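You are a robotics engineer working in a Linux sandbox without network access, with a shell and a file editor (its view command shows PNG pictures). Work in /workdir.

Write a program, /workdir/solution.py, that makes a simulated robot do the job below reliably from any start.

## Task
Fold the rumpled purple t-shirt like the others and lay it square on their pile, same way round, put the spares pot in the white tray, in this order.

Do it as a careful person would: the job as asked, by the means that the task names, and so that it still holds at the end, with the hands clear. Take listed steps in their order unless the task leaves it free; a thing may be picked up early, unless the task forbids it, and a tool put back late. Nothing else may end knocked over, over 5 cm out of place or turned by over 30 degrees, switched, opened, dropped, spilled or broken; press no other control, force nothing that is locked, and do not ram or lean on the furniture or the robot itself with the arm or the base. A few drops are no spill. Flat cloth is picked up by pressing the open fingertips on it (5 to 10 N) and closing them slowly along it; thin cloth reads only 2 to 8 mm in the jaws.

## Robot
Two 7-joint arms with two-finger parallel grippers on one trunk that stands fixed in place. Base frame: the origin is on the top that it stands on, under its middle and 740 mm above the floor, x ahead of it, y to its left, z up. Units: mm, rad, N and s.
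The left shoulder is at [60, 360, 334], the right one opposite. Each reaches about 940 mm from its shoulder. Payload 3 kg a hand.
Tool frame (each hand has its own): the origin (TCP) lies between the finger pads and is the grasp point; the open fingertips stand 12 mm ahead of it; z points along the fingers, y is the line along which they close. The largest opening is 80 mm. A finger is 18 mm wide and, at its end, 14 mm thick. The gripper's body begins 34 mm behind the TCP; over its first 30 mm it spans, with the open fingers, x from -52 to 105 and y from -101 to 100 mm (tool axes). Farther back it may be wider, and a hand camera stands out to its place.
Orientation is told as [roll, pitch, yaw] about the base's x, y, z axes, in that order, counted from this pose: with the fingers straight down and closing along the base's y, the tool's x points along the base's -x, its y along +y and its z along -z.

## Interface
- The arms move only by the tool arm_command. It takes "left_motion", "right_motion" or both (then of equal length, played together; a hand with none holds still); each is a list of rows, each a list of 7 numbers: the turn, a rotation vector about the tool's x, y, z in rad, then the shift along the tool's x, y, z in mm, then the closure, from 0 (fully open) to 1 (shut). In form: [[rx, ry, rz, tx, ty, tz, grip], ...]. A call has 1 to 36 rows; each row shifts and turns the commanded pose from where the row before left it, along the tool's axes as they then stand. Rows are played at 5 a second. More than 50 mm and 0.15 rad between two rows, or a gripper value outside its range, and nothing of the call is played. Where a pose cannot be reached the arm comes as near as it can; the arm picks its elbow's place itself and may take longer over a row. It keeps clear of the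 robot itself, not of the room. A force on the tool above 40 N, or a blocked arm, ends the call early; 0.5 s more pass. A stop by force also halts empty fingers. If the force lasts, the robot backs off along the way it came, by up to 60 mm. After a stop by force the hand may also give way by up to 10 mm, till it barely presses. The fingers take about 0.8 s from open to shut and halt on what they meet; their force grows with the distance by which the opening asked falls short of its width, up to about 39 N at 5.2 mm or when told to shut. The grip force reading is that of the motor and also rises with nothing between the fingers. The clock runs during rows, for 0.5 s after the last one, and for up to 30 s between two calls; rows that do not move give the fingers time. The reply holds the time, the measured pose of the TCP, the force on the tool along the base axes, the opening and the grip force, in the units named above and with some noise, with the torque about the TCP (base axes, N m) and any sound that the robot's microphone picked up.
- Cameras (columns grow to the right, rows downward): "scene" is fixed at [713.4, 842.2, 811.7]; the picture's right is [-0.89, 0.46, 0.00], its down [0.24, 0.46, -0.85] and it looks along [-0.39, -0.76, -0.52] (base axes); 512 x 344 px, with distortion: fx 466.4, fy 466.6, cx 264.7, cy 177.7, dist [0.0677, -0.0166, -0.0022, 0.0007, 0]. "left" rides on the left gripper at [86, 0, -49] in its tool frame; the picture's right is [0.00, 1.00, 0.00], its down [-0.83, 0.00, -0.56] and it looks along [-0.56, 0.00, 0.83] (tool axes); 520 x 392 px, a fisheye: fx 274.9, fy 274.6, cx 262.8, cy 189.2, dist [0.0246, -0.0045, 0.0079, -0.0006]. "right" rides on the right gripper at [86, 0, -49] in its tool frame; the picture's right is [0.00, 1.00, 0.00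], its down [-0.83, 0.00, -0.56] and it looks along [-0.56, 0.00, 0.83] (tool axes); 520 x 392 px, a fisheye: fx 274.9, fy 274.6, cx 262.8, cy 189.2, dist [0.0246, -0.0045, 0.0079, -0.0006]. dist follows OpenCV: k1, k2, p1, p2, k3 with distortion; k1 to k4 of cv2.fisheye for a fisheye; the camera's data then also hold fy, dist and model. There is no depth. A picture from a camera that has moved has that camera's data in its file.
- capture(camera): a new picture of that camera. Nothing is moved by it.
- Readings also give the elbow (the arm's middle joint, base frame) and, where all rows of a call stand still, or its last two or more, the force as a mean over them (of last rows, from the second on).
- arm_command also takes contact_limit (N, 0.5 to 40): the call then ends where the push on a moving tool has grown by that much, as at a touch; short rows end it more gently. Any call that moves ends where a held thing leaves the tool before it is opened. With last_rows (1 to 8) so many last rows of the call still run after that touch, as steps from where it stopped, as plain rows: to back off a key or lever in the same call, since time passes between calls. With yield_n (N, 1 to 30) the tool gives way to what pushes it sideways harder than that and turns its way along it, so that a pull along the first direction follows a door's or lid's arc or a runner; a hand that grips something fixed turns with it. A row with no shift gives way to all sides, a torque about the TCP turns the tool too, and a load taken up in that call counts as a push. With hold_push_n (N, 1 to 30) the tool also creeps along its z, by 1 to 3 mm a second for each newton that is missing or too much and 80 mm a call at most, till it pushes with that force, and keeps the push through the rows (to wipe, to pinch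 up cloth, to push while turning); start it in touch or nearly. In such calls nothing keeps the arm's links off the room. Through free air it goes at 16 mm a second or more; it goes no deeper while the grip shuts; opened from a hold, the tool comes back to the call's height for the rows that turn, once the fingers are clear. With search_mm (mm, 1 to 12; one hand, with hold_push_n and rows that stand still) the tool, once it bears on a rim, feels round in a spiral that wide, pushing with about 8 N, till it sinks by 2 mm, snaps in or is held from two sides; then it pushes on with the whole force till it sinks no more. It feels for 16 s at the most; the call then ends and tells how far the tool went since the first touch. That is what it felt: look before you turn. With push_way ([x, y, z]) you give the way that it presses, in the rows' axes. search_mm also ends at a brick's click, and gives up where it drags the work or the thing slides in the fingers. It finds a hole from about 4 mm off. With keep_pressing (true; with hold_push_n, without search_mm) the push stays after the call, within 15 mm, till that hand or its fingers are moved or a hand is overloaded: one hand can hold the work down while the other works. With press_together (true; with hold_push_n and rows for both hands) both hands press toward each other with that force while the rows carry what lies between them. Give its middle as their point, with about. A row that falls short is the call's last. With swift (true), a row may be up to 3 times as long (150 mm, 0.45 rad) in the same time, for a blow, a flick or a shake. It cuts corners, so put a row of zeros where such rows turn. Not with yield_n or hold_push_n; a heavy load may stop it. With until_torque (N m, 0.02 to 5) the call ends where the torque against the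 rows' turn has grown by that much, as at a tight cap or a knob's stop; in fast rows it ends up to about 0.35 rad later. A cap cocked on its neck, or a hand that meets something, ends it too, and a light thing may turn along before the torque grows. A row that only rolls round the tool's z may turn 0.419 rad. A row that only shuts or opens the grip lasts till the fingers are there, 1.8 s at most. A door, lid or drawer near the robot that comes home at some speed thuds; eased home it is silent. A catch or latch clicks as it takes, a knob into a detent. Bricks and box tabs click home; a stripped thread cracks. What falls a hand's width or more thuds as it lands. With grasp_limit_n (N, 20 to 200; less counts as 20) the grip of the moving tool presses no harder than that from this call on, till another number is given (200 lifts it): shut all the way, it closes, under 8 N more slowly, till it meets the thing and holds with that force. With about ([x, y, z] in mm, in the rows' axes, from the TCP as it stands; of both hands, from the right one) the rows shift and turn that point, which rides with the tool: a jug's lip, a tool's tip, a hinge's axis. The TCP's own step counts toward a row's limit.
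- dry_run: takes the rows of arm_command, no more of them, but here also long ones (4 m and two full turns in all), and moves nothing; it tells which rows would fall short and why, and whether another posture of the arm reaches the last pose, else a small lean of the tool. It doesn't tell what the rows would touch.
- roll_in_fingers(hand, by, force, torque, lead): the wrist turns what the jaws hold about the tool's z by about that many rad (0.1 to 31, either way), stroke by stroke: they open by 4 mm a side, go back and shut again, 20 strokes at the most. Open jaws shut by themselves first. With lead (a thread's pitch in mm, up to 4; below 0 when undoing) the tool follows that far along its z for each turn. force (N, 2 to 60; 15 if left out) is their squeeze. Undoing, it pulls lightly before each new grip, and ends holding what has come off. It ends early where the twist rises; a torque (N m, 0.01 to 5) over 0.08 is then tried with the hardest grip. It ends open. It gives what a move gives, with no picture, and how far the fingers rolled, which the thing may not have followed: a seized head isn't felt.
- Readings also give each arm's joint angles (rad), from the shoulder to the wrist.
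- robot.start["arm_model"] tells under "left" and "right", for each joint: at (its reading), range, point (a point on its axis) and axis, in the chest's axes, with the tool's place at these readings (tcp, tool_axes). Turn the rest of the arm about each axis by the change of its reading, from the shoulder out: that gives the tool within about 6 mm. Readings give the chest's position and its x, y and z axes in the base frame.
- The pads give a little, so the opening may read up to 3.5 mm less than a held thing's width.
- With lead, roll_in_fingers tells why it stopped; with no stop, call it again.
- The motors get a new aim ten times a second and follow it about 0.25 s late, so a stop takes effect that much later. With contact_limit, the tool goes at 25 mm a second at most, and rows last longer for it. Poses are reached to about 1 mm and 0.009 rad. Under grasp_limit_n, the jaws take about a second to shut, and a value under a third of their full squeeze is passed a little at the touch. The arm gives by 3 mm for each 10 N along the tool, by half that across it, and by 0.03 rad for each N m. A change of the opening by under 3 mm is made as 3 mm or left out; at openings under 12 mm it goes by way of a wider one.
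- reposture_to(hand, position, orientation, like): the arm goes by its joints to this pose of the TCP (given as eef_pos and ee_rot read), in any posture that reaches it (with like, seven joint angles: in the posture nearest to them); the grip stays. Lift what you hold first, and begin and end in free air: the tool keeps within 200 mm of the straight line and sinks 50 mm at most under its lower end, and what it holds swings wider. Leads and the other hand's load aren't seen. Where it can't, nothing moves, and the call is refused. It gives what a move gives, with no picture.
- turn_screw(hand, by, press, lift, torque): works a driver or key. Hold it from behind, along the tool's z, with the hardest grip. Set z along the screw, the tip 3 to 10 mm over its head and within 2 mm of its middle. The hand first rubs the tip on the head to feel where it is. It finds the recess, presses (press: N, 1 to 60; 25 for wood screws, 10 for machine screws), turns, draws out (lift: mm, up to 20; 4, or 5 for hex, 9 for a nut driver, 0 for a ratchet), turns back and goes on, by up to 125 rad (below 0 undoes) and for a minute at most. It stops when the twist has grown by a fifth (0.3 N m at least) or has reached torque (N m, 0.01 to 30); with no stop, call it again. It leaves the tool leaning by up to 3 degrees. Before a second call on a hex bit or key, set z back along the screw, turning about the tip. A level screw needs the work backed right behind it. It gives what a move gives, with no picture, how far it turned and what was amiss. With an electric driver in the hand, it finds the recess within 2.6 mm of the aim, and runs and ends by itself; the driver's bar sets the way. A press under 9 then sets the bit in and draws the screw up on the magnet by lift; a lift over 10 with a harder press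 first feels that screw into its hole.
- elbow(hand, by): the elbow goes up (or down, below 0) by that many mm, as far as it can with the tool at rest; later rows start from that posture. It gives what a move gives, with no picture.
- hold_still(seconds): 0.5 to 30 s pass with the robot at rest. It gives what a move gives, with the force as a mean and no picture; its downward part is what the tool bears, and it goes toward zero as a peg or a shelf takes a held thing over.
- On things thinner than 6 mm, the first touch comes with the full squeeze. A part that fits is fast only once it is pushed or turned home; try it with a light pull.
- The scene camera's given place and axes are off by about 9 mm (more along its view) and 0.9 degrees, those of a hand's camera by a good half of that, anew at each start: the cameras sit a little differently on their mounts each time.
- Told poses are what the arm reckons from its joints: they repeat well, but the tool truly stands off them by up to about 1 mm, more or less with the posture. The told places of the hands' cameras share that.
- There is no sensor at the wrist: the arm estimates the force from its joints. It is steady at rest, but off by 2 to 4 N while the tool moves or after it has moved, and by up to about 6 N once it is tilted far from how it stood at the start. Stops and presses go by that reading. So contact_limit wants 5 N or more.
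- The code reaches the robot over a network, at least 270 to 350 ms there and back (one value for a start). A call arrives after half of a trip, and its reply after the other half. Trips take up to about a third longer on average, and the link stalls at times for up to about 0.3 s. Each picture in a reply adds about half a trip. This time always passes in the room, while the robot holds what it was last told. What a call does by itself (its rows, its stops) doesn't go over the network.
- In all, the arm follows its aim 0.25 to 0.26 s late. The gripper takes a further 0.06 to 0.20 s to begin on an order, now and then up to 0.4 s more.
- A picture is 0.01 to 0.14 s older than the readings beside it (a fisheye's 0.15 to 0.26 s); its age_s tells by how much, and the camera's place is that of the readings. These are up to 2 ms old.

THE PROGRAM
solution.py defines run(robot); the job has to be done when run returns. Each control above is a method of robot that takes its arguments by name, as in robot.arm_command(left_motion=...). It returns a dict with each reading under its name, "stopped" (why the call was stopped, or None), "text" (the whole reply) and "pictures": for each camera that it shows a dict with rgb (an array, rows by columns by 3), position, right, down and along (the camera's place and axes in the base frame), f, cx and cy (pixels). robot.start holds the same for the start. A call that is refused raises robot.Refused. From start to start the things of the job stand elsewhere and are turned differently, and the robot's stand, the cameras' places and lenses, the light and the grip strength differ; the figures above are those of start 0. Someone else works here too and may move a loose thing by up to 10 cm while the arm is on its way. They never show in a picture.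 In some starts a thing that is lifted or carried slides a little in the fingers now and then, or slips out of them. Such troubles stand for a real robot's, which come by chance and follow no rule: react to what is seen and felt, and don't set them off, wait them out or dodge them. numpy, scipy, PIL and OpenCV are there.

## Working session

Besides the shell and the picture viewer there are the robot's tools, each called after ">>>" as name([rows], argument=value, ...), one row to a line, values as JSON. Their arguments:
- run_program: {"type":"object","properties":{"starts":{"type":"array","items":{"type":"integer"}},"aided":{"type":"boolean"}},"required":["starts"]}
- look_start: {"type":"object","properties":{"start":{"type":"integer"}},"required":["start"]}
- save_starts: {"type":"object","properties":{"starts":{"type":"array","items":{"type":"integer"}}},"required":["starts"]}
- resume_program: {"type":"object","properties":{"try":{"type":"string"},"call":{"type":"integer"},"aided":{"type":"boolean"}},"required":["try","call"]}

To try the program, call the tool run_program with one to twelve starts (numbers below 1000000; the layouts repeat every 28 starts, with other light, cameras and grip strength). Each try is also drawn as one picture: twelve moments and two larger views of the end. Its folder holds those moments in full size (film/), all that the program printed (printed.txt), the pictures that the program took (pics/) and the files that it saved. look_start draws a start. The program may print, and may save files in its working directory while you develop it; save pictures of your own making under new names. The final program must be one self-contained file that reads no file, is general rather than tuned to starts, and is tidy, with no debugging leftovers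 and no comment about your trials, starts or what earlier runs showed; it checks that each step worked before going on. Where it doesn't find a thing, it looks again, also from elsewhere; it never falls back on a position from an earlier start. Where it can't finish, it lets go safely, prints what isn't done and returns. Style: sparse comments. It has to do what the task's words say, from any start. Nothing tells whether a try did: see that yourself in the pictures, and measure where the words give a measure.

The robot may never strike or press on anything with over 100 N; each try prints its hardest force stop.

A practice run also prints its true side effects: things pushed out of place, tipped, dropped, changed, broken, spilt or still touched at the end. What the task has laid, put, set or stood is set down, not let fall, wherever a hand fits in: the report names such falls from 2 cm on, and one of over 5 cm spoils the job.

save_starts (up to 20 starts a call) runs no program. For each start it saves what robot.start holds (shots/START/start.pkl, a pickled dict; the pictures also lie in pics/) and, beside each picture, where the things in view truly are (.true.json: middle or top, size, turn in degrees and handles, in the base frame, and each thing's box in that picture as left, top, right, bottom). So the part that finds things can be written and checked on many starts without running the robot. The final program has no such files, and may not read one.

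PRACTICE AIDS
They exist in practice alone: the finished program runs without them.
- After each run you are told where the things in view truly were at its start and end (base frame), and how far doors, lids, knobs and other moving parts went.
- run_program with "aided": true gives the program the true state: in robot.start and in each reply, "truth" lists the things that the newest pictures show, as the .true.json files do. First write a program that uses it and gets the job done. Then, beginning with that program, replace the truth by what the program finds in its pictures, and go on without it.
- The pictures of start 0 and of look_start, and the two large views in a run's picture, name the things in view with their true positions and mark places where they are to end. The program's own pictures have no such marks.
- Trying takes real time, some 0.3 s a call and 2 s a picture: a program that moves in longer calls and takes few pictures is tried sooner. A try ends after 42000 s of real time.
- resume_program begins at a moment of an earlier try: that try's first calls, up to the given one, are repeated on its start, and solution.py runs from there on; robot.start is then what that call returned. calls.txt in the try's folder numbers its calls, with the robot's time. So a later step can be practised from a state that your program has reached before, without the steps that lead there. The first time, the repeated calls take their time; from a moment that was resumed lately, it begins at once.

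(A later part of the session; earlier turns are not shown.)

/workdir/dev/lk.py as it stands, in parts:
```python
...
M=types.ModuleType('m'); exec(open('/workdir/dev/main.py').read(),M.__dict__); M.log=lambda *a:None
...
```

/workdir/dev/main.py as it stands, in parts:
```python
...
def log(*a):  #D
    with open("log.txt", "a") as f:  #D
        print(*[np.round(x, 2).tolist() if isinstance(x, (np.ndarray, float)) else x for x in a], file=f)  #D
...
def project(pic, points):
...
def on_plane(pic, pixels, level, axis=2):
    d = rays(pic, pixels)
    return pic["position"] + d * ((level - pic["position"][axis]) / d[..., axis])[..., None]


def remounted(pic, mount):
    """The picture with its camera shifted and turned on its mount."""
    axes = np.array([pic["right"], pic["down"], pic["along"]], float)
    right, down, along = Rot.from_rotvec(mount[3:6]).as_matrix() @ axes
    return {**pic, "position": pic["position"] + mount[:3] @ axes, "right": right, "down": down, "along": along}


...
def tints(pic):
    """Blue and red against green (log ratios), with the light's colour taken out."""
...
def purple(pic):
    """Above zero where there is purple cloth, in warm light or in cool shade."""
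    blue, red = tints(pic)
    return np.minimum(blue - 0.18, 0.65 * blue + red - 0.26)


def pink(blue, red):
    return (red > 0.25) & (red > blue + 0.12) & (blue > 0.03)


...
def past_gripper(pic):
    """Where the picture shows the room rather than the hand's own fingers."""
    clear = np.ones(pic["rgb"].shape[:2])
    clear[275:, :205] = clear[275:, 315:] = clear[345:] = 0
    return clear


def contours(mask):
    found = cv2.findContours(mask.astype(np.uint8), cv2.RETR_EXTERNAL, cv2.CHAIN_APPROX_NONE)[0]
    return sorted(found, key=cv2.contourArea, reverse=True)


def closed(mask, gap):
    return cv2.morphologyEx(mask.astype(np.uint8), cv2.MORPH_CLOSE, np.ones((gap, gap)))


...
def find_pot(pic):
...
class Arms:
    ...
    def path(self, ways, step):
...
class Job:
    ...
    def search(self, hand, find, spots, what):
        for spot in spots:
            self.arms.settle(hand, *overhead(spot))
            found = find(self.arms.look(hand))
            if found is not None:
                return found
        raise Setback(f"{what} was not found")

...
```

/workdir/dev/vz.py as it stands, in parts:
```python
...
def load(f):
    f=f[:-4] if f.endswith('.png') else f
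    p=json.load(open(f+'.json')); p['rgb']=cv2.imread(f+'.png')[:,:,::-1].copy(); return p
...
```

View /tmp/m.png

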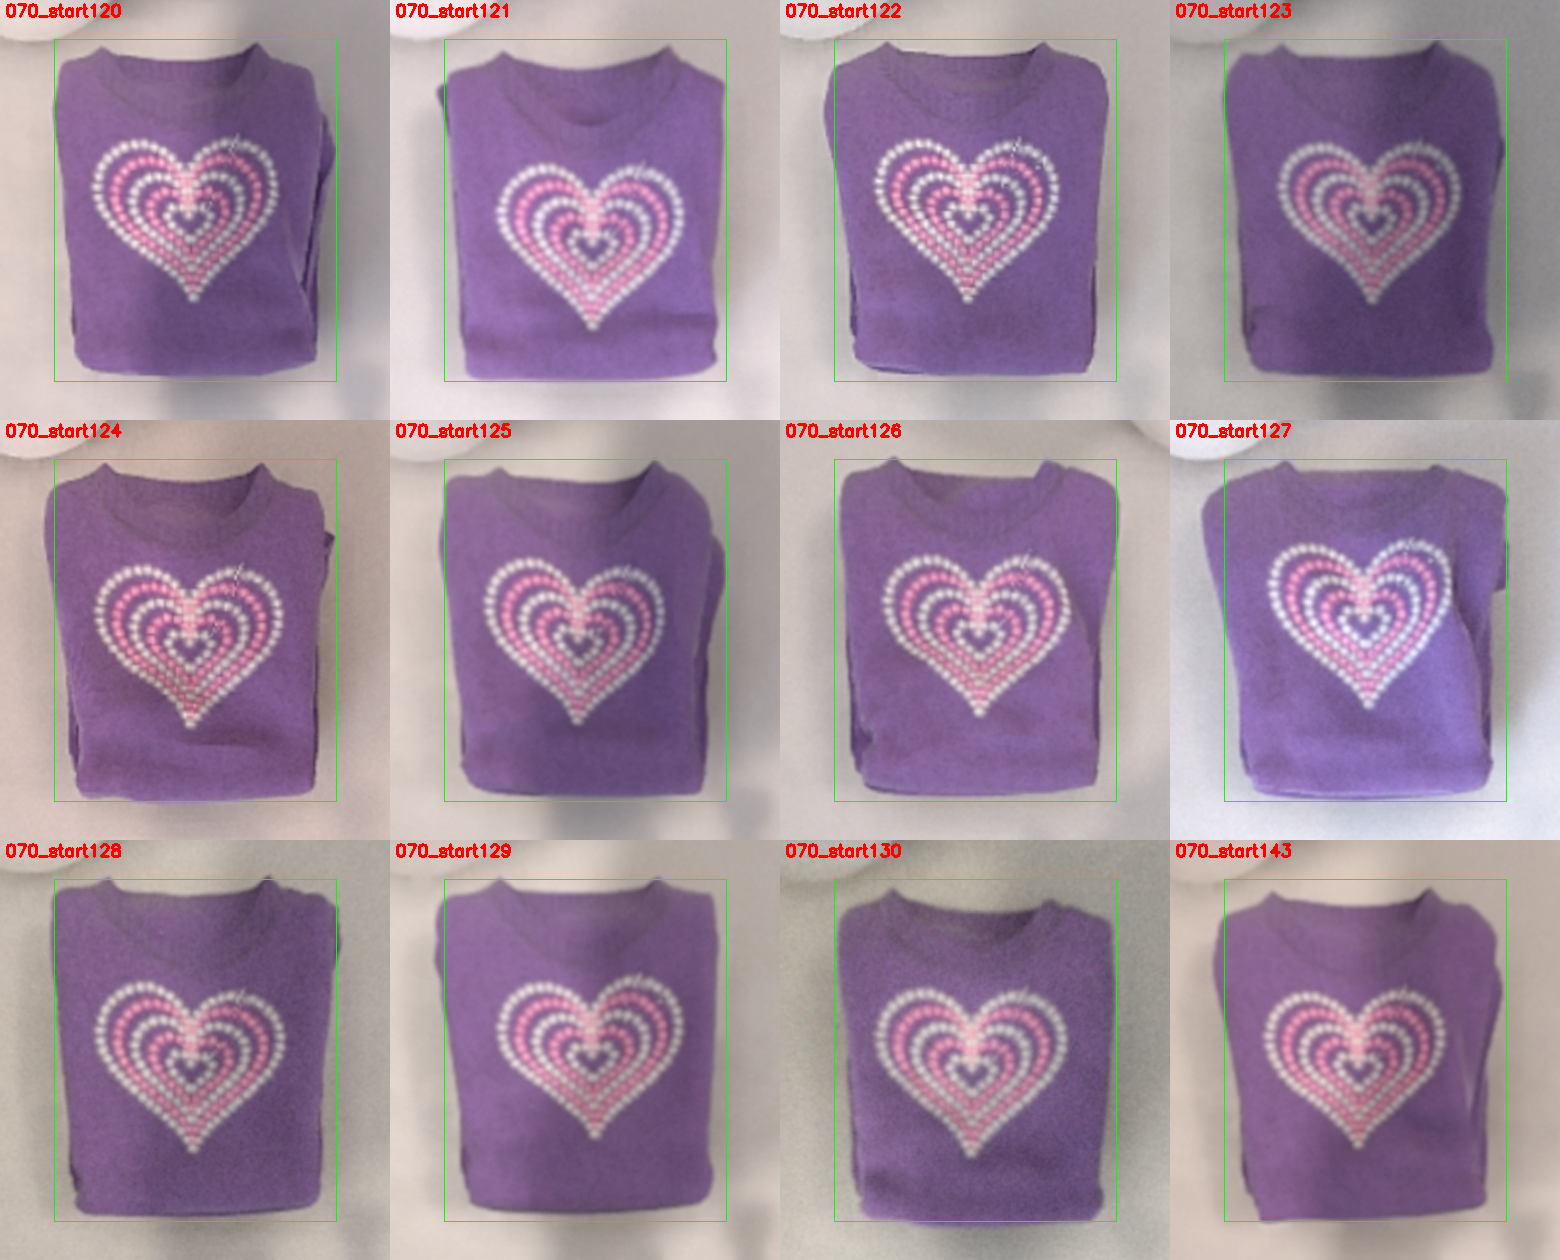

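```bash
cd /workdir/runs; for n in 120 123 124 125 127; do echo "== $n"; sed -n '/^final/,$p' 070_start$n/log.txt | grep -v "look right\|RESULT done" | sed 's/ off \[[^]]*\]//' | cut -c1-330 | tail -n +2; done
```

```text
== 120
  r settle t=227.3 [404.3, -267.9, 331.3] q [0.2, -0.2, -0.0, 2.3, 0.1, 1.7, 0.2] dev 0.0 None
   tray 0.79 [314.0, -296.0]
  r settle t=229.4 [404.3, -267.9, 331.3] q [0.2, -0.2, -0.0, 2.3, 0.1, 1.7, 0.2] dev 0.0 None
  r settle t=231.4 [358.7, -295.8, 241.4] q [0.2, -0.2, -0.0, 2.5, 0.1, 1.4, 0.1] dev 0.02 None
   tray 0.83 [314.0, -296.0]
STEP pot [168.23, -130.99] [314.0, -296.0] 219.77 -13.28
  r settle t=234.8 [236.1, -130.6, 126.8] q [0.6, -0.0, 0.1, 2.7, 0.5, 1.0, 0.3] dev 0.09 None
  r n=1 t=236.2 [236.4, -130.7, 126.9] w 79.8 F [2.9, -1.7, -0.3] q [0.6, -0.0, 0.1, 2.7, 0.5, 1.0, 0.3]
pot [168.23, -130.99] [166.46, -131.74] -0.0 38.0
  r n=2 t=238.0 [200.7, -131.8, 68.4] w 79.8 F [2.6, 0.3, 0.8] q [0.6, 0.1, 0.1, 2.8, 0.6, 0.8, 0.2]
pot close [229.98, -149.16]
SETBACK the pot is not where it was
  r n=3 t=239.9 [200.6, -131.9, 68.6] w 79.8 F [2.7, 0.3, 0.9] q [0.6, 0.1, 0.1, 2.8, 0.6, 0.8, 0.2]
  r n=7 t=242.3 [336.2, -132.2, 208.9] w 79.8 F [0.7, -1.0, -0.2] q [0.5, -0.0, 0.0, 2.4, 0.3, 1.3, 0.4]
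  r settle t=244.0 [403.9, -268.2, 331.2] q [0.2, -0.2, -0.0, 2.3, 0.1, 1.7, 0.2] dev 0.0 None
  r n=1 t=245.4 [404.2, -268.2, 331.7] w 47.9 F [2.1, -0.4, -0.7] q [0.2, -0.2, 0.0, 2.3, 0.1, 1.7, 0.2]
   tray 0.79 [320.0, -290.0]
  r settle t=247.6 [404.2, -268.2, 331.7] q [0.2, -0.2, 0.0, 2.3, 0.1, 1.7, 0.2] dev 0.0 None
  r settle t=249.6 [364.6, -290.6, 241.0] q [0.2, -0.2, -0.0, 2.5, 0.1, 1.4, 0.1] dev 0.01 None
   tray 0.81 [318.0, -294.0]
STEP pot [239.45, -151.08] [318.0, -294.0] 162.41 14.8
  r settle t=252.7 [306.8, -150.8, 126.5] q [0.5, 0.1, 0.0, 2.6, 0.4, 1.1, 0.3] dev 0.03 None
  r n=1 t=254.2 [307.6, -151.2, 126.6] w 79.8 F [0.4, -0.5, -0.5] q [0.5, 0.1, 0.0, 2.6, 0.4, 1.1, 0.3]
pot [239.45, -151.08] [239.56, -153.13] -0.0 38.0
  r n=2 t=255.9 [274.0, -153.1, 68.1] w 79.8 F [1.0, -0.6, 0.6] q [0.5, 0.2, 0.1, 2.6, 0.4, 0.9, 0.2]
pot close [242.68, -153.06]
  r n=4 t=259.4 [242.6, -153.1, 24.8] w 79.8 F [1.7, 1.1, -0.1] q [0.6, 0.3, 0.1, 2.7, 0.5, 0.8, 0.2]
  r n=3 t=262.4 [243.0, -153.1, 24.9] w 36.1 F [2.0, 0.5, 0.4] q [0.6, 0.3, 0.1, 2.7, 0.5, 0.8, 0.2]
  r n=10 t=265.2 [318.3, -294.4, 61.4] w 36.1 F [0.0, 0.4, -0.6] q [0.3, 0.2, -0.1, 2.7, 0.2, 0.9, 0.0]
   tray 0.82 [308.0, -294.0]
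  r n=6 t=268.4 [318.2, -293.9, 28.8] w 36.1 F [1.2, 0.0, 1.2] q [0.3, 0.3, -0.1, 2.7, 0.2, 0.8, 0.0]
   TEXT stopped in row 6 (right hand): the force on the tool changed by as much as was asked; the commanded pose now lies on the row's line, as far along as the tool got ["stopped in row 6 (right hand): the force on the tool changed by as much as was asked; the commanded pose now lies on the row's line, as far along as the tool 
placed at [318.2, -293.9, 28.8]
  r n=3 t=270.1 [318.1, -293.9, 28.7] w 48.3 F [0.9, 0.1, 0.5] q [0.3, 0.3, -0.1, 2.7, 0.2, 0.8, 0.0]
  r n=7 t=272.3 [454.3, -293.8, 169.9] w 48.3 F [0.3, -1.0, 0.2] q [0.3, 0.2, -0.2, 2.2, 0.1, 1.4, 0.1]
  r settle t=274.0 [404.0, -268.6, 331.7] q [0.2, -0.2, 0.0, 2.3, 0.1, 1.7, 0.2] dev 0.01 None
   tray 0.79 [312.0, -296.0]
  r settle t=276.1 [404.1, -268.4, 331.7] q [0.2, -0.2, 0.0, 2.3, 0.1, 1.7, 0.2] dev 0.01 None
  r settle t=278.3 [344.1, -147.9, 391.3] q [0.5, -0.3, 0.0, 2.2, 0.3, 1.8, 0.5] dev 0.01 None
  r settle t=280.4 [356.2, -296.3, 241.2] q [0.2, -0.2, 0.0, 2.6, 0.1, 1.4, 0.1] dev 0.01 None
   tray 0.84 [314.0, -296.0]
STEP pot [316.3, -297.08] [314.0, -296.0] -2.27 1.15
== 123
  r settle t=223.3 [404.0, -269.0, 331.8] q [0.2, -0.2, -0.0, 2.3, 0.1, 1.7, 0.2] dev 0.04 None
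   tray 0.79 [288.0, -296.0]
  r settle t=225.5 [404.1, -269.0, 331.8] q [0.2, -0.2, -0.0, 2.3, 0.1, 1.7, 0.2] dev 0.04 None
  r settle t=227.6 [331.4, -296.6, 241.2] q [0.2, -0.3, -0.0, 2.6, 0.1, 1.4, 0.1] dev 0.0 None
   tray 0.76 [284.0, -296.0]
STEP pot [149.03, -188.05] [284.0, -296.0] 26.0 -170.86
  r settle t=231.2 [200.9, -144.3, 126.2] q [0.8, -0.0, 0.1, 2.7, 0.2, 1.1, 0.1] dev 0.07 None
  r n=1 t=232.6 [200.9, -144.3, 126.2] w 80.0 F [0.0, 0.0, -0.4] q [0.8, -0.0, 0.1, 2.7, 0.2, 1.1, 0.1]
pot [149.03, -188.05] [147.87, -189.7] 40.0 38.0
  r n=2 t=234.3 [174.4, -168.1, 68.5] w 80.0 F [-0.6, 0.1, -1.2] q [0.8, 0.1, 0.1, 2.8, 0.2, 0.9, 0.1]
pot close [149.38, -188.94]
  r n=4 t=237.7 [149.5, -189.7, 25.5] w 80.0 F [-1.4, -0.1, -0.7] q [0.9, 0.2, 0.1, 2.9, 0.3, 0.7, 0.0]
  r n=3 t=240.3 [149.5, -189.7, 25.5] w 37.0 F [-1.4, -0.2, -0.6] q [0.9, 0.2, 0.1, 2.9, 0.3, 0.7, 0.0]
  r n=11 t=242.5 [224.5, -192.0, 61.4] w 6.7 F [-1.9, 0.5, -1.6] q [0.8, 0.1, -0.1, 2.8, 0.2, 0.9, 0.1]
   TEXT stopped in row 6 (right hand): the held thing left the tool; the commanded pose is now the measured one ['stopped in row 6 (right hand): the held thing left the tool; the commanded pose is now the measured one']
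SETBACK a move ended early (stopped in row 6 (right hand): the held thing left the tool; the commanded pose is now the measured one)
  r n=3 t=244.7 [224.5, -192.1, 61.3] w 80.0 F [-1.8, 0.3, -1.8] q [0.8, 0.1, -0.1, 2.8, 0.2, 0.9, 0.1]
  r n=7 t=246.9 [354.2, -169.4, 202.7] w 80.0 F [-0.9, -0.3, -1.2] q [0.7, 0.0, -0.1, 2.4, 0.1, 1.4, 0.1]
  r settle t=248.7 [404.4, -269.2, 331.5] q [0.2, -0.2, 0.0, 2.3, 0.1, 1.7, 0.2] dev 0.0 None
  r n=1 t=250.5 [404.5, -269.0, 331.4] w 48.0 F [-1.6, -0.9, -2.2] q [0.2, -0.2, 0.0, 2.3, 0.1, 1.7, 0.2]
   tray 0.78 [288.0, -296.0]
  r settle t=252.7 [404.5, -269.0, 331.5] q [0.2, -0.2, 0.0, 2.3, 0.1, 1.7, 0.2] dev 0.0 None
  r settle t=254.8 [331.9, -296.3, 241.1] q [0.2, -0.3, -0.0, 2.6, 0.1, 1.4, 0.1] dev 0.01 None
   tray 0.77 [284.0, -296.0]
STEP pot [166.75, -183.49] [284.0, -296.0] 38.81 -157.8
  r settle t=258.1 [230.1, -160.6, 126.7] q [0.7, -0.0, 0.0, 2.7, 0.3, 1.1, 0.2] dev 0.04 None
  r n=1 t=259.5 [230.2, -160.8, 126.7] w 80.0 F [-0.7, -1.1, -0.4] q [0.7, -0.0, 0.0, 2.7, 0.3, 1.1, 0.2]
pot [166.75, -183.49] [164.86, -185.08] 20.0 38.0
  r n=2 t=261.2 [196.9, -174.1, 68.6] w 80.0 F [-0.5, -0.7, -0.6] q [0.7, 0.1, 0.1, 2.8, 0.3, 0.9, 0.1]
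pot close [166.13, -184.68]
  r n=4 t=264.6 [165.7, -185.1, 25.2] w 80.0 F [-0.6, -1.0, -0.9] q [0.7, 0.2, 0.1, 2.9, 0.4, 0.7, 0.1]
  r n=3 t=267.2 [166.0, -184.7, 25.3] w 36.5 F [-0.6, -0.3, -1.6] q [0.7, 0.2, 0.1, 2.9, 0.4, 0.7, 0.1]
  r n=11 t=270.2 [283.6, -296.6, 61.3] w 36.5 F [-1.0, -0.2, -2.1] q [0.4, 0.1, -0.2, 2.8, 0.2, 0.9, 0.0]
   tray 0.68 [278.0, -294.0]
  r n=6 t=273.3 [283.8, -296.3, 29.1] w 36.5 F [-0.2, -1.1, -1.1] q [0.4, 0.3, -0.2, 2.8, 0.3, 0.8, -0.0]
   TEXT stopped in row 6 (right hand): the force on the tool changed by as much as was asked; the commanded pose now lies on the row's line, as far along as the tool got ["stopped in row 6 (right hand): the force on the tool changed by as much as was asked; the commanded pose now lies on the row's line, as far along as the tool 
placed at [283.8, -296.3, 29.1]
  r n=3 t=274.9 [283.8, -296.4, 29.1] w 47.5 F [-0.4, -1.3, -1.5] q [0.4, 0.3, -0.2, 2.8, 0.3, 0.8, -0.0]
  r n=7 t=277.1 [419.1, -296.2, 170.6] w 47.5 F [-1.6, -0.9, -1.0] q [0.4, 0.1, -0.3, 2.4, 0.1, 1.3, 0.1]
  r settle t=278.6 [403.3, -269.1, 331.8] q [0.2, -0.2, -0.0, 2.3, 0.1, 1.7, 0.2] dev 0.01 None
   tray 0.81 [286.0, -298.0]
  r settle t=280.7 [403.4, -269.3, 331.4] q [0.2, -0.2, -0.0, 2.3, 0.1, 1.7, 0.2] dev 0.0 None
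  r settle t=282.8 [330.0, -298.1, 241.7] q [0.2, -0.3, -0.0, 2.6, 0.1, 1.4, 0.1] dev 0.02 None
   tray 0.81 [278.0, -294.0]
STEP pot [282.64, -298.83] [278.0, -294.0] -1.86 6.43
== 124
  r settle t=241.7 [401.1, -268.7, 331.2] q [0.2, -0.2, -0.1, 2.3, 0.1, 1.7, 0.2] dev 0.05 None
   tray 0.72 [296.0, -264.0]
  r settle t=243.9 [401.1, -268.7, 331.2] q [0.2, -0.2, -0.1, 2.3, 0.1, 1.7, 0.2] dev 0.05 None
  r settle t=246.0 [339.7, -263.5, 241.3] q [0.3, -0.3, -0.0, 2.6, 0.1, 1.4, 0.2] dev 0.02 None
   tray 0.75 [298.0, -260.0]
STEP pot [55.32, -171.23] [298.0, -260.0] 173.21 -191.76
  r settle t=250.6 [78.5, -107.6, 127.1] q [1.3, -0.0, 0.1, 2.7, 0.1, 1.1, 0.1] dev 0.1 None
  r n=1 t=252.1 [78.4, -107.6, 127.0] w 80.1 F [2.2, -0.8, 0.3] q [1.3, -0.0, 0.1, 2.7, 0.1, 1.1, 0.1]
pot [55.32, -171.23] [44.92, -170.17] 70.0 38.0
  r n=2 t=253.8 [56.5, -138.2, 69.0] w 80.1 F [2.1, -1.7, 0.1] q [1.3, 0.1, 0.1, 2.8, 0.2, 0.9, 0.1]
pot close [45.86, -168.88]
  r n=4 t=257.4 [46.1, -168.5, 25.0] w 80.1 F [0.9, -1.3, 1.1] q [1.4, 0.2, 0.1, 2.9, 0.3, 0.7, 0.0]
  r n=3 t=260.9 [46.1, -168.5, 25.0] w 36.8 F [0.7, -1.5, 0.9] q [1.4, 0.2, 0.1, 2.9, 0.3, 0.7, 0.0]
  r n=18 t=262.7 [100.5, -129.3, 40.9] w 27.3 F [-1.0, -2.2, 0.0] q [1.3, 0.2, -0.0, 2.8, 0.3, 0.8, 0.1]
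   TEXT stopped in row 6 (right hand): the held thing left the tool; the commanded pose is now the measured one ['stopped in row 6 (right hand): the held thing left the tool; the commanded pose is now the measured one']
SETBACK a move ended early (stopped in row 6 (right hand): the held thing left the tool; the commanded pose is now the measured one)
  r n=3 t=264.8 [100.8, -129.3, 40.5] w 79.8 F [-0.7, -1.2, -0.2] q [1.3, 0.2, -0.0, 2.8, 0.3, 0.8, 0.1]
  r n=7 t=267.0 [212.3, -83.8, 182.4] w 79.8 F [-0.4, -1.7, -0.7] q [1.2, -0.0, -0.1, 2.5, 0.0, 1.3, 0.0]
  r settle t=269.7 [401.3, -268.6, 331.9] q [0.2, -0.2, 0.0, 2.3, 0.1, 1.7, 0.2] dev 0.0 None
  r n=1 t=271.9 [401.3, -268.2, 331.6] w 47.9 F [-0.9, -0.6, 0.4] q [0.2, -0.2, 0.0, 2.3, 0.1, 1.7, 0.2]
   tray 0.69 [296.0, -264.0]
  r settle t=274.2 [401.3, -268.2, 331.6] q [0.2, -0.2, 0.0, 2.3, 0.1, 1.7, 0.2] dev 0.0 None
  r settle t=276.3 [339.7, -263.9, 241.5] q [0.2, -0.3, 0.0, 2.6, 0.1, 1.4, 0.2] dev 0.03 None
   tray 0.78 [298.0, -262.0]
STEP pot [74.24, -152.07] [298.0, -262.0] 185.75 -166.29
  r settle t=280.1 [137.9, -128.7, 126.5] q [1.0, -0.1, -0.0, 2.9, 0.5, 1.0, 0.3] dev 0.01 None
  r n=1 t=281.6 [138.1, -128.8, 126.5] w 79.8 F [-0.7, -0.9, 0.7] q [1.0, -0.1, -0.0, 2.9, 0.5, 1.0, 0.3]
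pot [74.24, -152.07] [63.03, -148.46] 20.0 38.0
  r n=2 t=283.4 [95.3, -137.2, 68.8] w 79.8 F [1.0, -1.2, 2.5] q [1.1, 0.0, 0.1, 2.9, 0.7, 0.8, 0.2]
pot close [64.59, -148.41]
  r n=4 t=286.9 [64.8, -148.2, 25.1] w 79.8 F [-0.5, -1.1, 0.5] q [1.1, 0.2, 0.2, 2.9, 0.9, 0.6, 0.1]
  r n=3 t=290.4 [64.8, -148.3, 25.0] w 36.8 F [-0.4, -1.2, 0.8] q [1.1, 0.2, 0.2, 2.9, 0.9, 0.6, 0.1]
  r n=17 t=294.6 [298.0, -262.2, 61.1] w 36.8 F [-1.7, -0.9, 1.8] q [0.7, 0.2, -0.4, 2.7, 0.3, 0.9, 0.0]
   tray 0.71 [294.0, -262.0]
  r n=6 t=297.9 [298.1, -262.1, 28.8] w 36.8 F [-1.6, -1.8, 2.3] q [0.7, 0.3, -0.3, 2.7, 0.4, 0.8, -0.1]
   TEXT stopped in row 6 (right hand): the force on the tool changed by as much as was asked; the commanded pose now lies on the row's line, as far along as the tool got ["stopped in row 6 (right hand): the force on the tool changed by as much as was asked; the commanded pose now lies on the row's line, as far along as the tool 
placed at [298.1, -262.1, 28.8]
  r n=3 t=299.5 [298.0, -262.0, 28.8] w 47.6 F [-1.8, -1.4, 1.8] q [0.7, 0.3, -0.3, 2.7, 0.4, 0.8, -0.1]
  r n=7 t=301.9 [433.2, -262.4, 169.6] w 47.6 F [-1.2, -1.7, 0.6] q [0.6, 0.2, -0.4, 2.3, 0.2, 1.3, 0.1]
  r settle t=303.7 [400.9, -268.9, 331.9] q [0.2, -0.2, -0.0, 2.3, 0.1, 1.7, 0.2] dev 0.0 None
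   tray 0.77 [300.0, -262.0]
  r settle t=306.1 [401.0, -268.9, 331.5] q [0.2, -0.2, -0.0, 2.3, 0.1, 1.7, 0.2] dev 0.0 None
  r settle t=308.2 [340.8, -148.0, 391.3] q [0.5, -0.3, 0.0, 2.2, 0.3, 1.8, 0.5] dev 0.0 None
  r settle t=310.4 [344.0, -261.8, 240.9] q [0.2, -0.3, 0.0, 2.6, 0.1, 1.4, 0.2] dev 0.01 None
   tray 0.82 [298.0, -260.0]
STEP pot [298.69, -264.02] [298.0, -260.0] -3.98 -0.87
== 125
  r settle t=230.7 [399.4, -269.0, 331.5] q [0.2, -0.2, 0.0, 2.3, 0.1, 1.7, 0.2] dev 0.02 None
   tray 0.78 [308.0, -200.0]
  r settle t=233.0 [399.4, -269.0, 331.5] q [0.2, -0.2, 0.0, 2.3, 0.1, 1.7, 0.2] dev 0.02 None
  r settle t=234.9 [352.2, -200.0, 241.6] q [0.4, -0.2, 0.0, 2.5, 0.2, 1.4, 0.3] dev 0.01 None
   tray 0.81 [306.0, -198.0]
STEP pot [127.64, -236.54] [306.0, -198.0] 101.53 -151.62
  r settle t=242.9 [199.0, -210.4, 119.2] q [0.5, -0.1, 0.2, 2.8, 0.2, 1.1, 0.1] dev 0.15 None
  r n=1 t=244.4 [199.3, -210.3, 119.3] w 79.5 F [-1.1, -0.4, -1.7] q [0.5, -0.1, 0.2, 2.8, 0.2, 1.1, 0.1]
pot [127.64, -236.54] [116.87, -235.57] 20.0 44.0
  r n=2 t=246.2 [152.5, -222.5, 64.3] w 79.5 F [-0.1, 0.7, -3.1] q [0.5, 0.1, 0.2, 3.0, 0.3, 0.9, 0.1]
pot close [175.62, -250.38]
SETBACK the pot is not where it was
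  r n=3 t=248.1 [152.5, -222.3, 64.7] w 79.5 F [0.1, 0.8, -3.6] q [0.5, 0.1, 0.2, 3.0, 0.3, 0.9, 0.1]
  r n=7 t=250.4 [291.0, -201.7, 200.0] w 79.5 F [-0.5, -0.4, -2.4] q [0.4, -0.1, 0.1, 2.6, 0.1, 1.4, 0.1]
  r settle t=252.0 [400.1, -269.8, 331.4] q [0.2, -0.2, -0.1, 2.3, 0.1, 1.7, 0.2] dev 0.05 None
  r n=1 t=253.4 [400.2, -269.0, 331.2] w 47.5 F [0.9, -0.2, -1.6] q [0.2, -0.2, -0.1, 2.3, 0.1, 1.7, 0.2]
   tray 0.83 [308.0, -200.0]
  r settle t=255.7 [400.2, -269.0, 331.2] q [0.2, -0.2, -0.1, 2.3, 0.1, 1.7, 0.2] dev 0.05 None
  r settle t=257.7 [352.0, -199.8, 241.4] q [0.3, -0.2, 0.1, 2.5, 0.2, 1.4, 0.3] dev 0.05 None
   tray 0.77 [306.0, -196.0]
STEP pot [216.42, -259.27] [306.0, -196.0] 20.49 -107.74
  r settle t=260.7 [274.9, -225.4, 127.1] q [0.4, -0.0, 0.1, 2.7, 0.0, 1.1, 0.0] dev 0.14 None
  r n=1 t=262.1 [274.8, -225.4, 126.9] w 79.5 F [0.9, 0.2, -2.7] q [0.4, -0.0, 0.1, 2.7, 0.0, 1.1, 0.0]
pot [216.42, -259.27] [213.42, -260.02] 30.0 38.0
  r n=2 t=264.0 [242.5, -242.9, 68.4] w 79.5 F [-1.2, 0.9, -2.1] q [0.4, 0.1, 0.1, 2.8, 0.0, 0.9, 0.0]
pot close [213.65, -259.97]
  r n=4 t=267.6 [213.1, -260.2, 24.8] w 79.5 F [0.1, 1.8, -2.7] q [0.4, 0.2, 0.1, 2.9, -0.0, 0.7, 0.0]
  r n=3 t=271.1 [213.2, -260.1, 24.8] w 36.5 F [0.1, 1.8, -2.7] q [0.4, 0.2, 0.1, 2.9, -0.0, 0.7, 0.0]
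  r n=12 t=274.4 [306.2, -195.8, 61.6] w 36.5 F [1.1, -0.7, -2.1] q [0.3, 0.2, 0.1, 2.6, 0.3, 0.9, 0.2]
   tray 0.73 [304.0, -198.0]
  r n=6 t=277.7 [305.8, -196.7, 28.7] w 36.5 F [-0.2, -0.3, -1.2] q [0.3, 0.3, 0.1, 2.6, 0.3, 0.8, 0.2]
   TEXT stopped in row 6 (right hand): the force on the tool changed by as much as was asked; the commanded pose now lies on the row's line, as far along as the tool got ["stopped in row 6 (right hand): the force on the tool changed by as much as was asked; the commanded pose now lies on the row's line, as far along as the tool 
placed at [305.8, -196.7, 28.7]
  r n=3 t=279.3 [305.7, -196.6, 28.6] w 47.5 F [-0.3, -0.1, -1.5] q [0.3, 0.3, 0.1, 2.6, 0.3, 0.8, 0.2]
  r n=7 t=281.8 [441.3, -196.9, 170.2] w 47.5 F [-0.7, 0.1, -1.8] q [0.3, 0.2, 0.1, 2.2, 0.2, 1.3, 0.2]
  r settle t=283.6 [400.0, -269.1, 331.2] q [0.2, -0.2, 0.0, 2.3, 0.1, 1.7, 0.2] dev 0.0 None
   tray 0.78 [308.0, -200.0]
  r settle t=286.0 [400.1, -268.9, 331.1] q [0.2, -0.2, 0.0, 2.3, 0.1, 1.7, 0.2] dev 0.0 None
  r settle t=288.9 [339.8, -149.2, 390.9] q [0.5, -0.3, 0.0, 2.2, 0.3, 1.8, 0.5] dev 0.01 None
  r settle t=292.3 [340.4, -408.4, 391.4] q [-0.1, -0.5, -0.0, 2.3, -0.1, 1.8, -0.1] dev 0.01 None
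  r settle t=295.1 [419.5, -389.6, 291.1] q [-0.1, -0.1, 0.0, 2.3, -0.0, 1.6, -0.1] dev 0.03 None
  r settle t=298.1 [351.7, -199.8, 240.9] q [0.4, -0.2, 0.0, 2.5, 0.2, 1.4, 0.3] dev 0.03 None
   tray 0.77 [308.0, -198.0]
STEP pot [309.74, -202.78] [308.0, -198.0] -4.57 -2.23
== 127
  r settle t=223.6 [403.9, -267.6, 331.3] q [0.2, -0.2, 0.0, 2.3, 0.1, 1.7, 0.2] dev 0.01 None
   tray 0.81 [316.0, -252.0]
  r settle t=225.6 [403.9, -267.7, 331.3] q [0.2, -0.2, 0.0, 2.3, 0.1, 1.7, 0.2] dev 0.01 None
  r settle t=227.4 [360.5, -251.8, 241.4] q [0.2, -0.2, 0.0, 2.5, 0.2, 1.4, 0.2] dev 0.04 None
   tray 0.81 [318.0, -248.0]
STEP pot [166.78, -202.68] [318.0, -248.0] -138.49 -75.77
  r settle t=230.7 [217.9, -159.3, 126.0] q [0.8, -0.0, 0.1, 2.7, 0.1, 1.1, 0.1] dev 0.05 None
  r n=1 t=232.1 [218.3, -159.4, 126.2] w 79.5 F [-2.4, -1.6, 0.0] q [0.8, -0.0, 0.1, 2.7, 0.1, 1.1, 0.1]
pot [166.78, -202.68] [167.24, -203.81] 40.0 38.0
  r n=2 t=233.8 [193.6, -182.1, 68.2] w 79.5 F [-4.0, -2.1, 0.1] q [0.8, 0.1, 0.1, 2.8, 0.1, 0.9, 0.1]
pot close [222.74, -166.33]
SETBACK the pot is not where it was
  r n=3 t=235.6 [193.3, -182.4, 68.7] w 79.5 F [-3.9, -2.0, -0.3] q [0.8, 0.1, 0.1, 2.8, 0.1, 0.9, 0.1]
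  r n=7 t=237.8 [315.8, -146.3, 209.6] w 79.5 F [-3.0, -1.4, -1.1] q [0.7, -0.0, 0.0, 2.4, 0.0, 1.4, -0.0]
  r settle t=239.7 [404.2, -267.6, 331.3] q [0.2, -0.2, 0.0, 2.3, 0.1, 1.7, 0.2] dev 0.0 None
  r n=1 t=241.1 [404.2, -267.5, 331.4] w 47.5 F [-1.0, -1.2, 1.2] q [0.2, -0.2, 0.0, 2.3, 0.1, 1.7, 0.2]
   tray 0.8 [314.0, -252.0]
  r settle t=243.1 [404.2, -267.5, 331.4] q [0.2, -0.2, 0.0, 2.3, 0.1, 1.7, 0.2] dev 0.0 None
  r settle t=245.0 [358.0, -252.0, 241.3] q [0.2, -0.2, 0.0, 2.5, 0.2, 1.4, 0.2] dev 0.04 None
   tray 0.79 [318.0, -248.0]
STEP pot [251.05, -145.8] [318.0, -248.0] -44.24 -113.88
  r settle t=247.8 [318.4, -145.8, 126.8] q [0.5, 0.1, 0.0, 2.5, 0.4, 1.1, 0.3] dev 0.0 None
  r n=1 t=249.2 [319.0, -146.1, 126.7] w 79.5 F [-0.5, -2.2, -0.1] q [0.5, 0.1, 0.0, 2.5, 0.4, 1.1, 0.3]
pot [251.05, -145.8] [250.74, -147.89] -0.0 38.0
  r n=2 t=250.9 [284.4, -148.5, 68.1] w 79.5 F [-1.9, -0.6, 1.4] q [0.6, 0.2, 0.0, 2.6, 0.4, 0.9, 0.2]
pot close [253.34, -147.32]
  r n=4 t=254.3 [253.4, -147.9, 25.1] w 79.5 F [-3.1, -1.0, 1.4] q [0.6, 0.3, 0.1, 2.7, 0.5, 0.8, 0.2]
  r n=3 t=257.6 [253.2, -147.9, 24.8] w 36.8 F [-3.2, -1.0, 1.4] q [0.6, 0.3, 0.1, 2.7, 0.5, 0.8, 0.2]
  r n=10 t=260.4 [317.9, -248.5, 60.8] w 36.8 F [-3.1, -1.2, -0.7] q [0.4, 0.2, -0.1, 2.6, 0.3, 0.9, 0.1]
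   tray 0.59 [316.0, -252.0]
  r n=6 t=263.5 [318.0, -248.4, 28.6] w 36.8 F [-2.7, -3.1, 1.5] q [0.4, 0.3, -0.1, 2.6, 0.3, 0.9, 0.1]
   TEXT stopped in row 6 (right hand): the force on the tool changed by as much as was asked; the commanded pose now lies on the row's line, as far along as the tool got ["stopped in row 6 (right hand): the force on the tool changed by as much as was asked; the commanded pose now lies on the row's line, as far along as the tool 
placed at [318.0, -248.4, 28.6]
  r n=3 t=265.1 [317.9, -248.4, 28.6] w 47.8 F [-3.1, -3.0, 1.1] q [0.4, 0.3, -0.1, 2.6, 0.3, 0.9, 0.1]
  r n=7 t=267.3 [453.3, -248.6, 169.8] w 47.8 F [-3.3, -2.2, -0.4] q [0.3, 0.2, -0.1, 2.2, 0.2, 1.4, 0.1]
  r settle t=269.0 [404.1, -267.6, 331.9] q [0.2, -0.2, -0.0, 2.3, 0.1, 1.7, 0.2] dev 0.0 None
   tray 0.85 [316.0, -250.0]
  r settle t=271.1 [404.3, -267.6, 331.6] q [0.2, -0.2, -0.0, 2.3, 0.1, 1.7, 0.2] dev 0.0 None
  r settle t=273.0 [359.9, -249.8, 241.0] q [0.2, -0.2, 0.0, 2.5, 0.2, 1.4, 0.2] dev 0.04 None
   tray 0.82 [318.0, -248.0]
STEP pot [315.96, -249.18] [318.0, -248.0] -2.24 0.74
```

```bash
cd /workdir/dev; cat lk.py | head -30; grep -n "^def pic" -A12 kin.py fake.py *.py 2>/dev/null | head -30; ls ../runs/070_start125/pics | tail -14; python3 - <<'EOF'
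import json,glob,numpy as np
for n in range(28):
    T={t['name']:t for g in glob.glob(f'/workdir/shots/{n}/pics/*.true.json') for t in json.load(open(g))['things']}
    if 'white tray' in T and 'spares pot' in T:
        tr=T['white tray']; a=np.radians(tr['yaw']); d=np.array(T['spares pot']['centre'][:2])-tr['centre'][:2]
        u,v=d@[np.cos(a),np.sin(a)],d@[np.sin(a),-np.cos(a)]; print(n,round(max(abs(u)-65,abs(v)-50)),end='; ')
EOF
```

```text
"""lk.py run_start step k [hand] : the k-th picture of a step with its purple mask."""
import sys,glob,re,types,numpy as np,cv2
sys.path.insert(0,'/workdir/dev'); import vz
M=types.ModuleType('m'); exec(open('/workdir/dev/main.py').read(),M.__dict__); M.log=lambda *a:None
def pics(run,hand='left'):
    d='/workdir/runs/'+run; t=open(d+'/log.txt').read(); m=np.array(eval(re.search(r"mount (.*)",t)[1])[hand])
    F=[f for f in sorted(glob.glob(d+'/pics/*_%s.png'%hand)) if '/000_' not in f]; step=None; k=0; P={}
    for l in t.split('\n'):
        if l.startswith('STEP'): step=l[5:].split()[0]
        if 'look '+hand in l: P.setdefault(step,[]).append(F[k]); k+=1
    def get(step,k):
        p=vz.load(P[step][k]); return M.remounted({k:(np.array(v) if isinstance(v,list) else v) for k,v in p.items()},m)
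    return get
def marked(p,name=''):
    im=p['rgb'][:,:,::-1].copy(); cv2.drawContours(im,M.contours(M.purple(p)>0)[:5],-1,(0,255,0),1); cv2.putText(im,name,(5,16),0,0.55,(0,0,255),2); return im
if __name__=='__main__':
    ims=[]
    for a in sys.argv[1:]:
        run,step,k,*h=a.split(':'); ims.append(marked(pics(run,*h)(step,int(k)),a))
    cv2.imwrite('/tmp/m.png',vz.tile(ims,min(3,len(ims))))
fk2.py:15:def pic(f,dy=0):
fk2.py-16-    p=load('/workdir/runs/'+f)
fk2.py-17-    for k in ('position','right','down','along','dist'): p[k]=np.array(p[k],float)
fk2.py-18-    p['position'][1]+=dy; return p
fk2.py-19-def main(n,tail=None):
fk2.py-20-    M=types.ModuleType('m'); exec(open('/workdir/solution.py').read(),M.__dict__)
fk2.py-21-    f=Fake(n); dy=-300*f.B; V={h:sorted(glob.glob(f'/workdir/runs/021_start{n}/pics/*_{h}.png'))[1:] for h in ('left','right')}
fk2.py-22-    M.log=lambda *a: print('      ',*[np.round(x,1) if isinstance(x,(np.ndarray,float)) else x for x in a]) if not str(a[0]).startswith(('  l ','  r ','   c','   t','   p')) else None
fk2.py-23-    M.calibrate=lambda pics: np.zeros(6)
fk2.py-24-    M.lowest_ray=lambda p: None
fk2.py-25-    M.crossing=lambda l: (job.arms.place('left')+[17,-29,-508],1)
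fk2.py-26-    def look(s,hand):
fk2.py-27-        st=[x.function for x in inspect.stack()]; sh=(job.end-388 if job.end else 0)
--
lk.py:5:def pics(run,hand='left'):
lk.py-6-    d='/workdir/runs/'+run; t=open(d+'/log.txt').read(); m=np.array(eval(re.search(r"mount (.*)",t)[1])[hand])
lk.py-7-    F=[f for f in sorted(glob.glob(d+'/pics/*_%s.png'%hand)) if '/000_' not in f]; step=None; k=0; P={}
lk.py-8-    for l in t.split('\n'):
lk.py-9-        if l.startswith('STEP'): step=l[5:].split()[0]
lk.py-10-        if 'look '+hand in l: P.setdefault(step,[]).append(F[k]); k+=1
lk.py-11-    def get(step,k):
lk.py-12-        p=vz.load(P[step][k]); return M.remounted({k:(np.array(v) if isinstance(v,list) else v) for k,v in p.items()},m)
lk.py-13-    return get
lk.py-14-def marked(p,name=''):
lk.py-15-    im=p['rgb'][:,:,::-1].copy(); cv2.drawContours(im,M.contours(M.purple(p)>0)[:5],-1,(0,255,0),1); cv2.putText(im,name,(5,16),0,0.55,(0,0,255),2); return im
lk.py-16-if __name__=='__main__':
lk.py-17-    ims=[]
162_right.json
162_right.png
167_right.json
167_right.png
170_right.json
170_right.png
172_right.json
172_right.png
174_right.json
174_right.png
176_right.json
176_right.png
178_right.json
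178_right.png
0 278; 1 108; 2 159; 3 183; 4 199; 5 101; 6 119; 8 150; 9 85; 10 186; 11 119; 12 153; 13 108; 14 144; 15 72; 16 240; 17 110; 18 221; 19 127; 21 172; 22 100; 23 61; 24 99; 25 185; 26 50; 27 133; 
```

```bash
cd /workdir/dev; cat > /tmp/t.py <<'EOF'
import sys; sys.path.insert(0,'/workdir/dev')
from lk import *
ims=[]
for f in ('070_start125/pics/170_right','070_start125/pics/172_right','070_start125/pics/174_right','070_start125/pics/176_right'):
    p=vz.load('/workdir/runs/'+f+'.png'); p={k:(np.array(v) if isinstance(v,list) else v) for k,v in p.items()}
    c=M.project(p,[309,-196,21]).astype(int); b,r=M.tints(p); m=M.pink(b,r); on=cv2.blur(((M.purple(p)>0)&(b>r)).astype(np.float32),(31,31))>0.08
    sl=np.s_[c[1]-40:c[1]+40,c[0]-40:c[0]+40]
    print(f,M.find_pot(p),m[sl].sum(),(m&~on)[sl].sum(),b[c[1],c[0]],r[c[1],c[0]])
    for k in M.contours(M.closed(m&~on,5))[:2]:
        mm=cv2.moments(cv2.convexHull(k)); pl=M.on_plane(p,np.array([mm['m10'],mm['m01']])/(mm['m00']+1e-9),17); print('  ',mm['m00'],pl,np.sqrt(mm['m00'])*np.linalg.norm(pl-p['position'])/p['f'])
    a=cv2.resize(p['rgb'][sl][:,:,::-1],None,fx=4,fy=4,interpolation=0); d=a.copy(); cv2.drawContours(d,M.contours(cv2.resize((m&~on)[sl].astype(np.uint8),None,fx=4,fy=4,interpolation=0)),-1,(0,255,0),1); ims.append(d)
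cv2.imwrite('/tmp/m.png',np.hstack(ims))
EOF
python3 /tmp/t.py
```

```text
070_start125/pics/170_right None 75 75 -0.0035114288 -0.051938534
   92.5 [ 312.42211379 -201.72203959   17.        ] 14.374321971018581
   8.0 [ 298.64939638 -192.19707123   17.        ] 4.26178331745978
070_start125/pics/172_right None 7 7 0.032203197 -0.059982777
   0.0 [-271.80790837 -940.42234822   17.        ] 0.0
   0.0 [-271.80790837 -940.42234822   17.        ] 0.0
070_start125/pics/174_right None 122 122 0.022585869 -0.06737852
   182.5 [ 306.63367605 -199.97813261   17.        ] 24.96286674315916
070_start125/pics/176_right [ 308.80923614 -194.26061118] 281 281 0.0067067146 -0.040882587
   519.5 [ 308.80923614 -194.26061118   17.        ] 34.60578943794188
```

View /tmp/m.png

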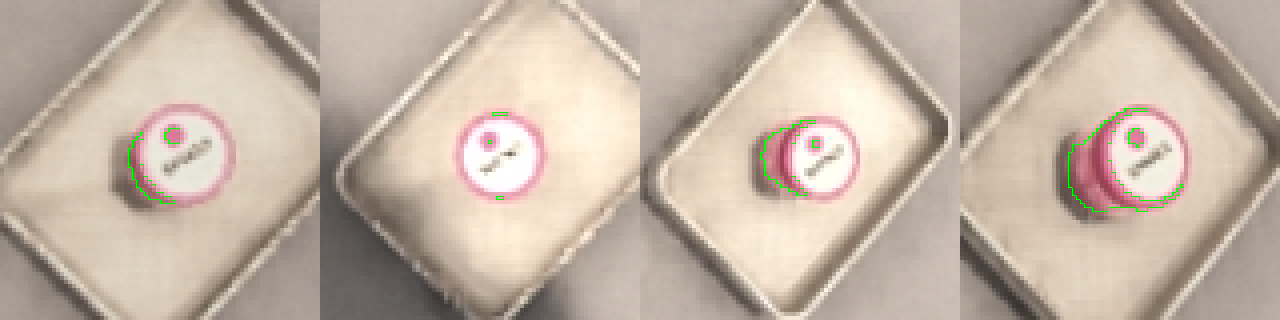

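```bash
cd /workdir/dev; cat > ep.py <<'EOF'
"""find_pot variants on the stored pictures of the right camera."""
import sys,pickle,os; sys.path.insert(0,'/workdir/dev')
from lk import *
def cases():
    C=[]
    for d in sorted(glob.glob('/workdir/runs/058_*')+glob.glob('/workdir/runs/06[89]_*')+glob.glob('/workdir/runs/070_*')):
        t=open(d+'/log.txt').read()
        if 'STEP pot' not in t or 'mount' not in t: continue
        m=np.array(eval(re.search(r"mount (.*)",t)[1])['right']); F=[f for f in sorted(glob.glob(d+'/pics/*_right.png')) if '/000_' not in f]
        close=[np.array(eval(x)) for x in re.findall(r"pot close (\[.*\])",t)]; placed=re.findall(r"placed at (\[.*\])",t)
        clean='SETBACK' not in t and len(close)==1 and len(re.findall(r"\npot \[",t))==1
        if not clean: continue
        k=0; truth=close[0]; stage='survey'
        for l in t.split('\n'):
            if l.startswith('STEP'): stage=l[5:].split()[0]
            if l.startswith('placed'): truth=np.array(eval(placed[0]))[:2]; stage='after'
            if l.startswith('pot close'): stage='carry'
            if 'look right' in l:
                if stage in('survey','check_pile','pot','after'): C.append((F[k],m,truth,stage))
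                k+=1
    return C
def variant(p,levels):
    blue,red=M.tints(p); on=cv2.blur(((M.purple(p)>0)&(blue>red)).astype(np.float32),(31,31))>0.08
    for k in levels:
        mask=(red>0.25*k)&(red>blue+0.12*k)&(blue>0.03)
        for c in M.contours(M.closed(mask&~on,5)):
            m=cv2.moments(cv2.convexHull(c))
            if m['m00']>20:
                pl=M.on_plane(p,np.array([m['m10'],m['m01']])/m['m00'],17); s=pl-p['position']
                if 28<np.sqrt(m['m00'])*np.linalg.norm(s)/p['f']<52 and s@p['along']>0: return pl[:2]
V={'1':(1,),'1,.6':(1,.6),'.6':(.6,),'1,.6,.4':(1,.6,.4),'.4':(.4,),'.75,.45':(.75,.45)}
def one(c):
    f,m,truth,stage=c; p=vz.load(f); p=M.remounted({k:(np.array(v) if isinstance(v,list) else v) for k,v in p.items()},m)
    px=M.project(p,[*truth,17]); vis=15<px[0]<505 and 15<px[1]<377 and M.past_gripper(p)[int(px[1]),int(px[0])]>0
    r={}
    for n,l in V.items():
        x=variant(p,l); r[n]=None if x is None else float(np.linalg.norm(x-truth))
    return f,stage,vis,r
if __name__=='__main__':
    from multiprocessing import Pool
    R=Pool(2).map(one,cases()); pickle.dump(R,open('/tmp/ep.pkl','wb'))
    for st in('survey','check_pile','pot','after'):
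        for n in V:
            x=[r[3][n] for r in R if r[1]==st and r[2]]; y=[r[3][n] for r in R if r[1]==st and not r[2]]; e=[a for a in x if a is not None and a<30]
            print(st,n,'n',len(x),'none',sum(a is None for a in x),'wrong',sum(a is not None and a>=30 for a in x),'med %.1f p95 %.1f'%(np.median(e),np.percentile(e,95)),'| unseen',len(y),'wrong',sum(a is not None and a>=30 for a in y))
EOF
time python3 ep.py
```

```text
survey 1 n 154 none 3 wrong 0 med 4.0 p95 9.7 | unseen 6 wrong 0
survey 1,.6 n 154 none 0 wrong 0 med 4.0 p95 9.7 | unseen 6 wrong 0
survey .6 n 154 none 0 wrong 0 med 4.0 p95 10.7 | unseen 6 wrong 0
survey 1,.6,.4 n 154 none 0 wrong 0 med 4.0 p95 9.7 | unseen 6 wrong 0
survey .4 n 154 none 0 wrong 0 med 4.1 p95 11.2 | unseen 6 wrong 0
survey .75,.45 n 154 none 0 wrong 0 med 4.0 p95 10.0 | unseen 6 wrong 0
check_pile 1 n 100 none 5 wrong 0 med 3.6 p95 10.2 | unseen 22 wrong 0
check_pile 1,.6 n 100 none 0 wrong 0 med 3.6 p95 10.0 | unseen 22 wrong 0
check_pile .6 n 100 none 0 wrong 0 med 3.4 p95 11.0 | unseen 22 wrong 0
check_pile 1,.6,.4 n 100 none 0 wrong 0 med 3.6 p95 10.0 | unseen 22 wrong 0
check_pile .4 n 100 none 0 wrong 0 med 3.1 p95 11.0 | unseen 22 wrong 0
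check_pile .75,.45 n 100 none 0 wrong 0 med 3.5 p95 9.5 | unseen 22 wrong 0
pot 1 n 80 none 0 wrong 0 med 0.1 p95 4.2 | unseen 0 wrong 0
pot 1,.6 n 80 none 0 wrong 0 med 0.1 p95 4.2 | unseen 0 wrong 0
pot .6 n 80 none 0 wrong 0 med 0.2 p95 4.2 | unseen 0 wrong 0
pot 1,.6,.4 n 80 none 0 wrong 0 med 0.1 p95 4.2 | unseen 0 wrong 0
pot .4 n 80 none 0 wrong 0 med 0.2 p95 4.2 | unseen 0 wrong 0
pot .75,.45 n 80 none 0 wrong 0 med 0.2 p95 4.2 | unseen 0 wrong 0
after 1 n 147 none 48 wrong 0 med 3.0 p95 8.1 | unseen 0 wrong 0
after 1,.6 n 147 none 8 wrong 0 med 3.1 p95 8.0 | unseen 0 wrong 0
after .6 n 147 none 8 wrong 0 med 3.0 p95 7.8 | unseen 0 wrong 0
after 1,.6,.4 n 147 none 3 wrong 0 med 3.1 p95 8.0 | unseen 0 wrong 0
after .4 n 147 none 3 wrong 0 med 2.9 p95 7.8 | unseen 0 wrong 0
after .75,.45 n 147 none 4 wrong 0 med 3.1 p95 7.6 | unseen 0 wrong 0
real	0m50.899s
user	1m33.075s
sys	0m6.801s
```

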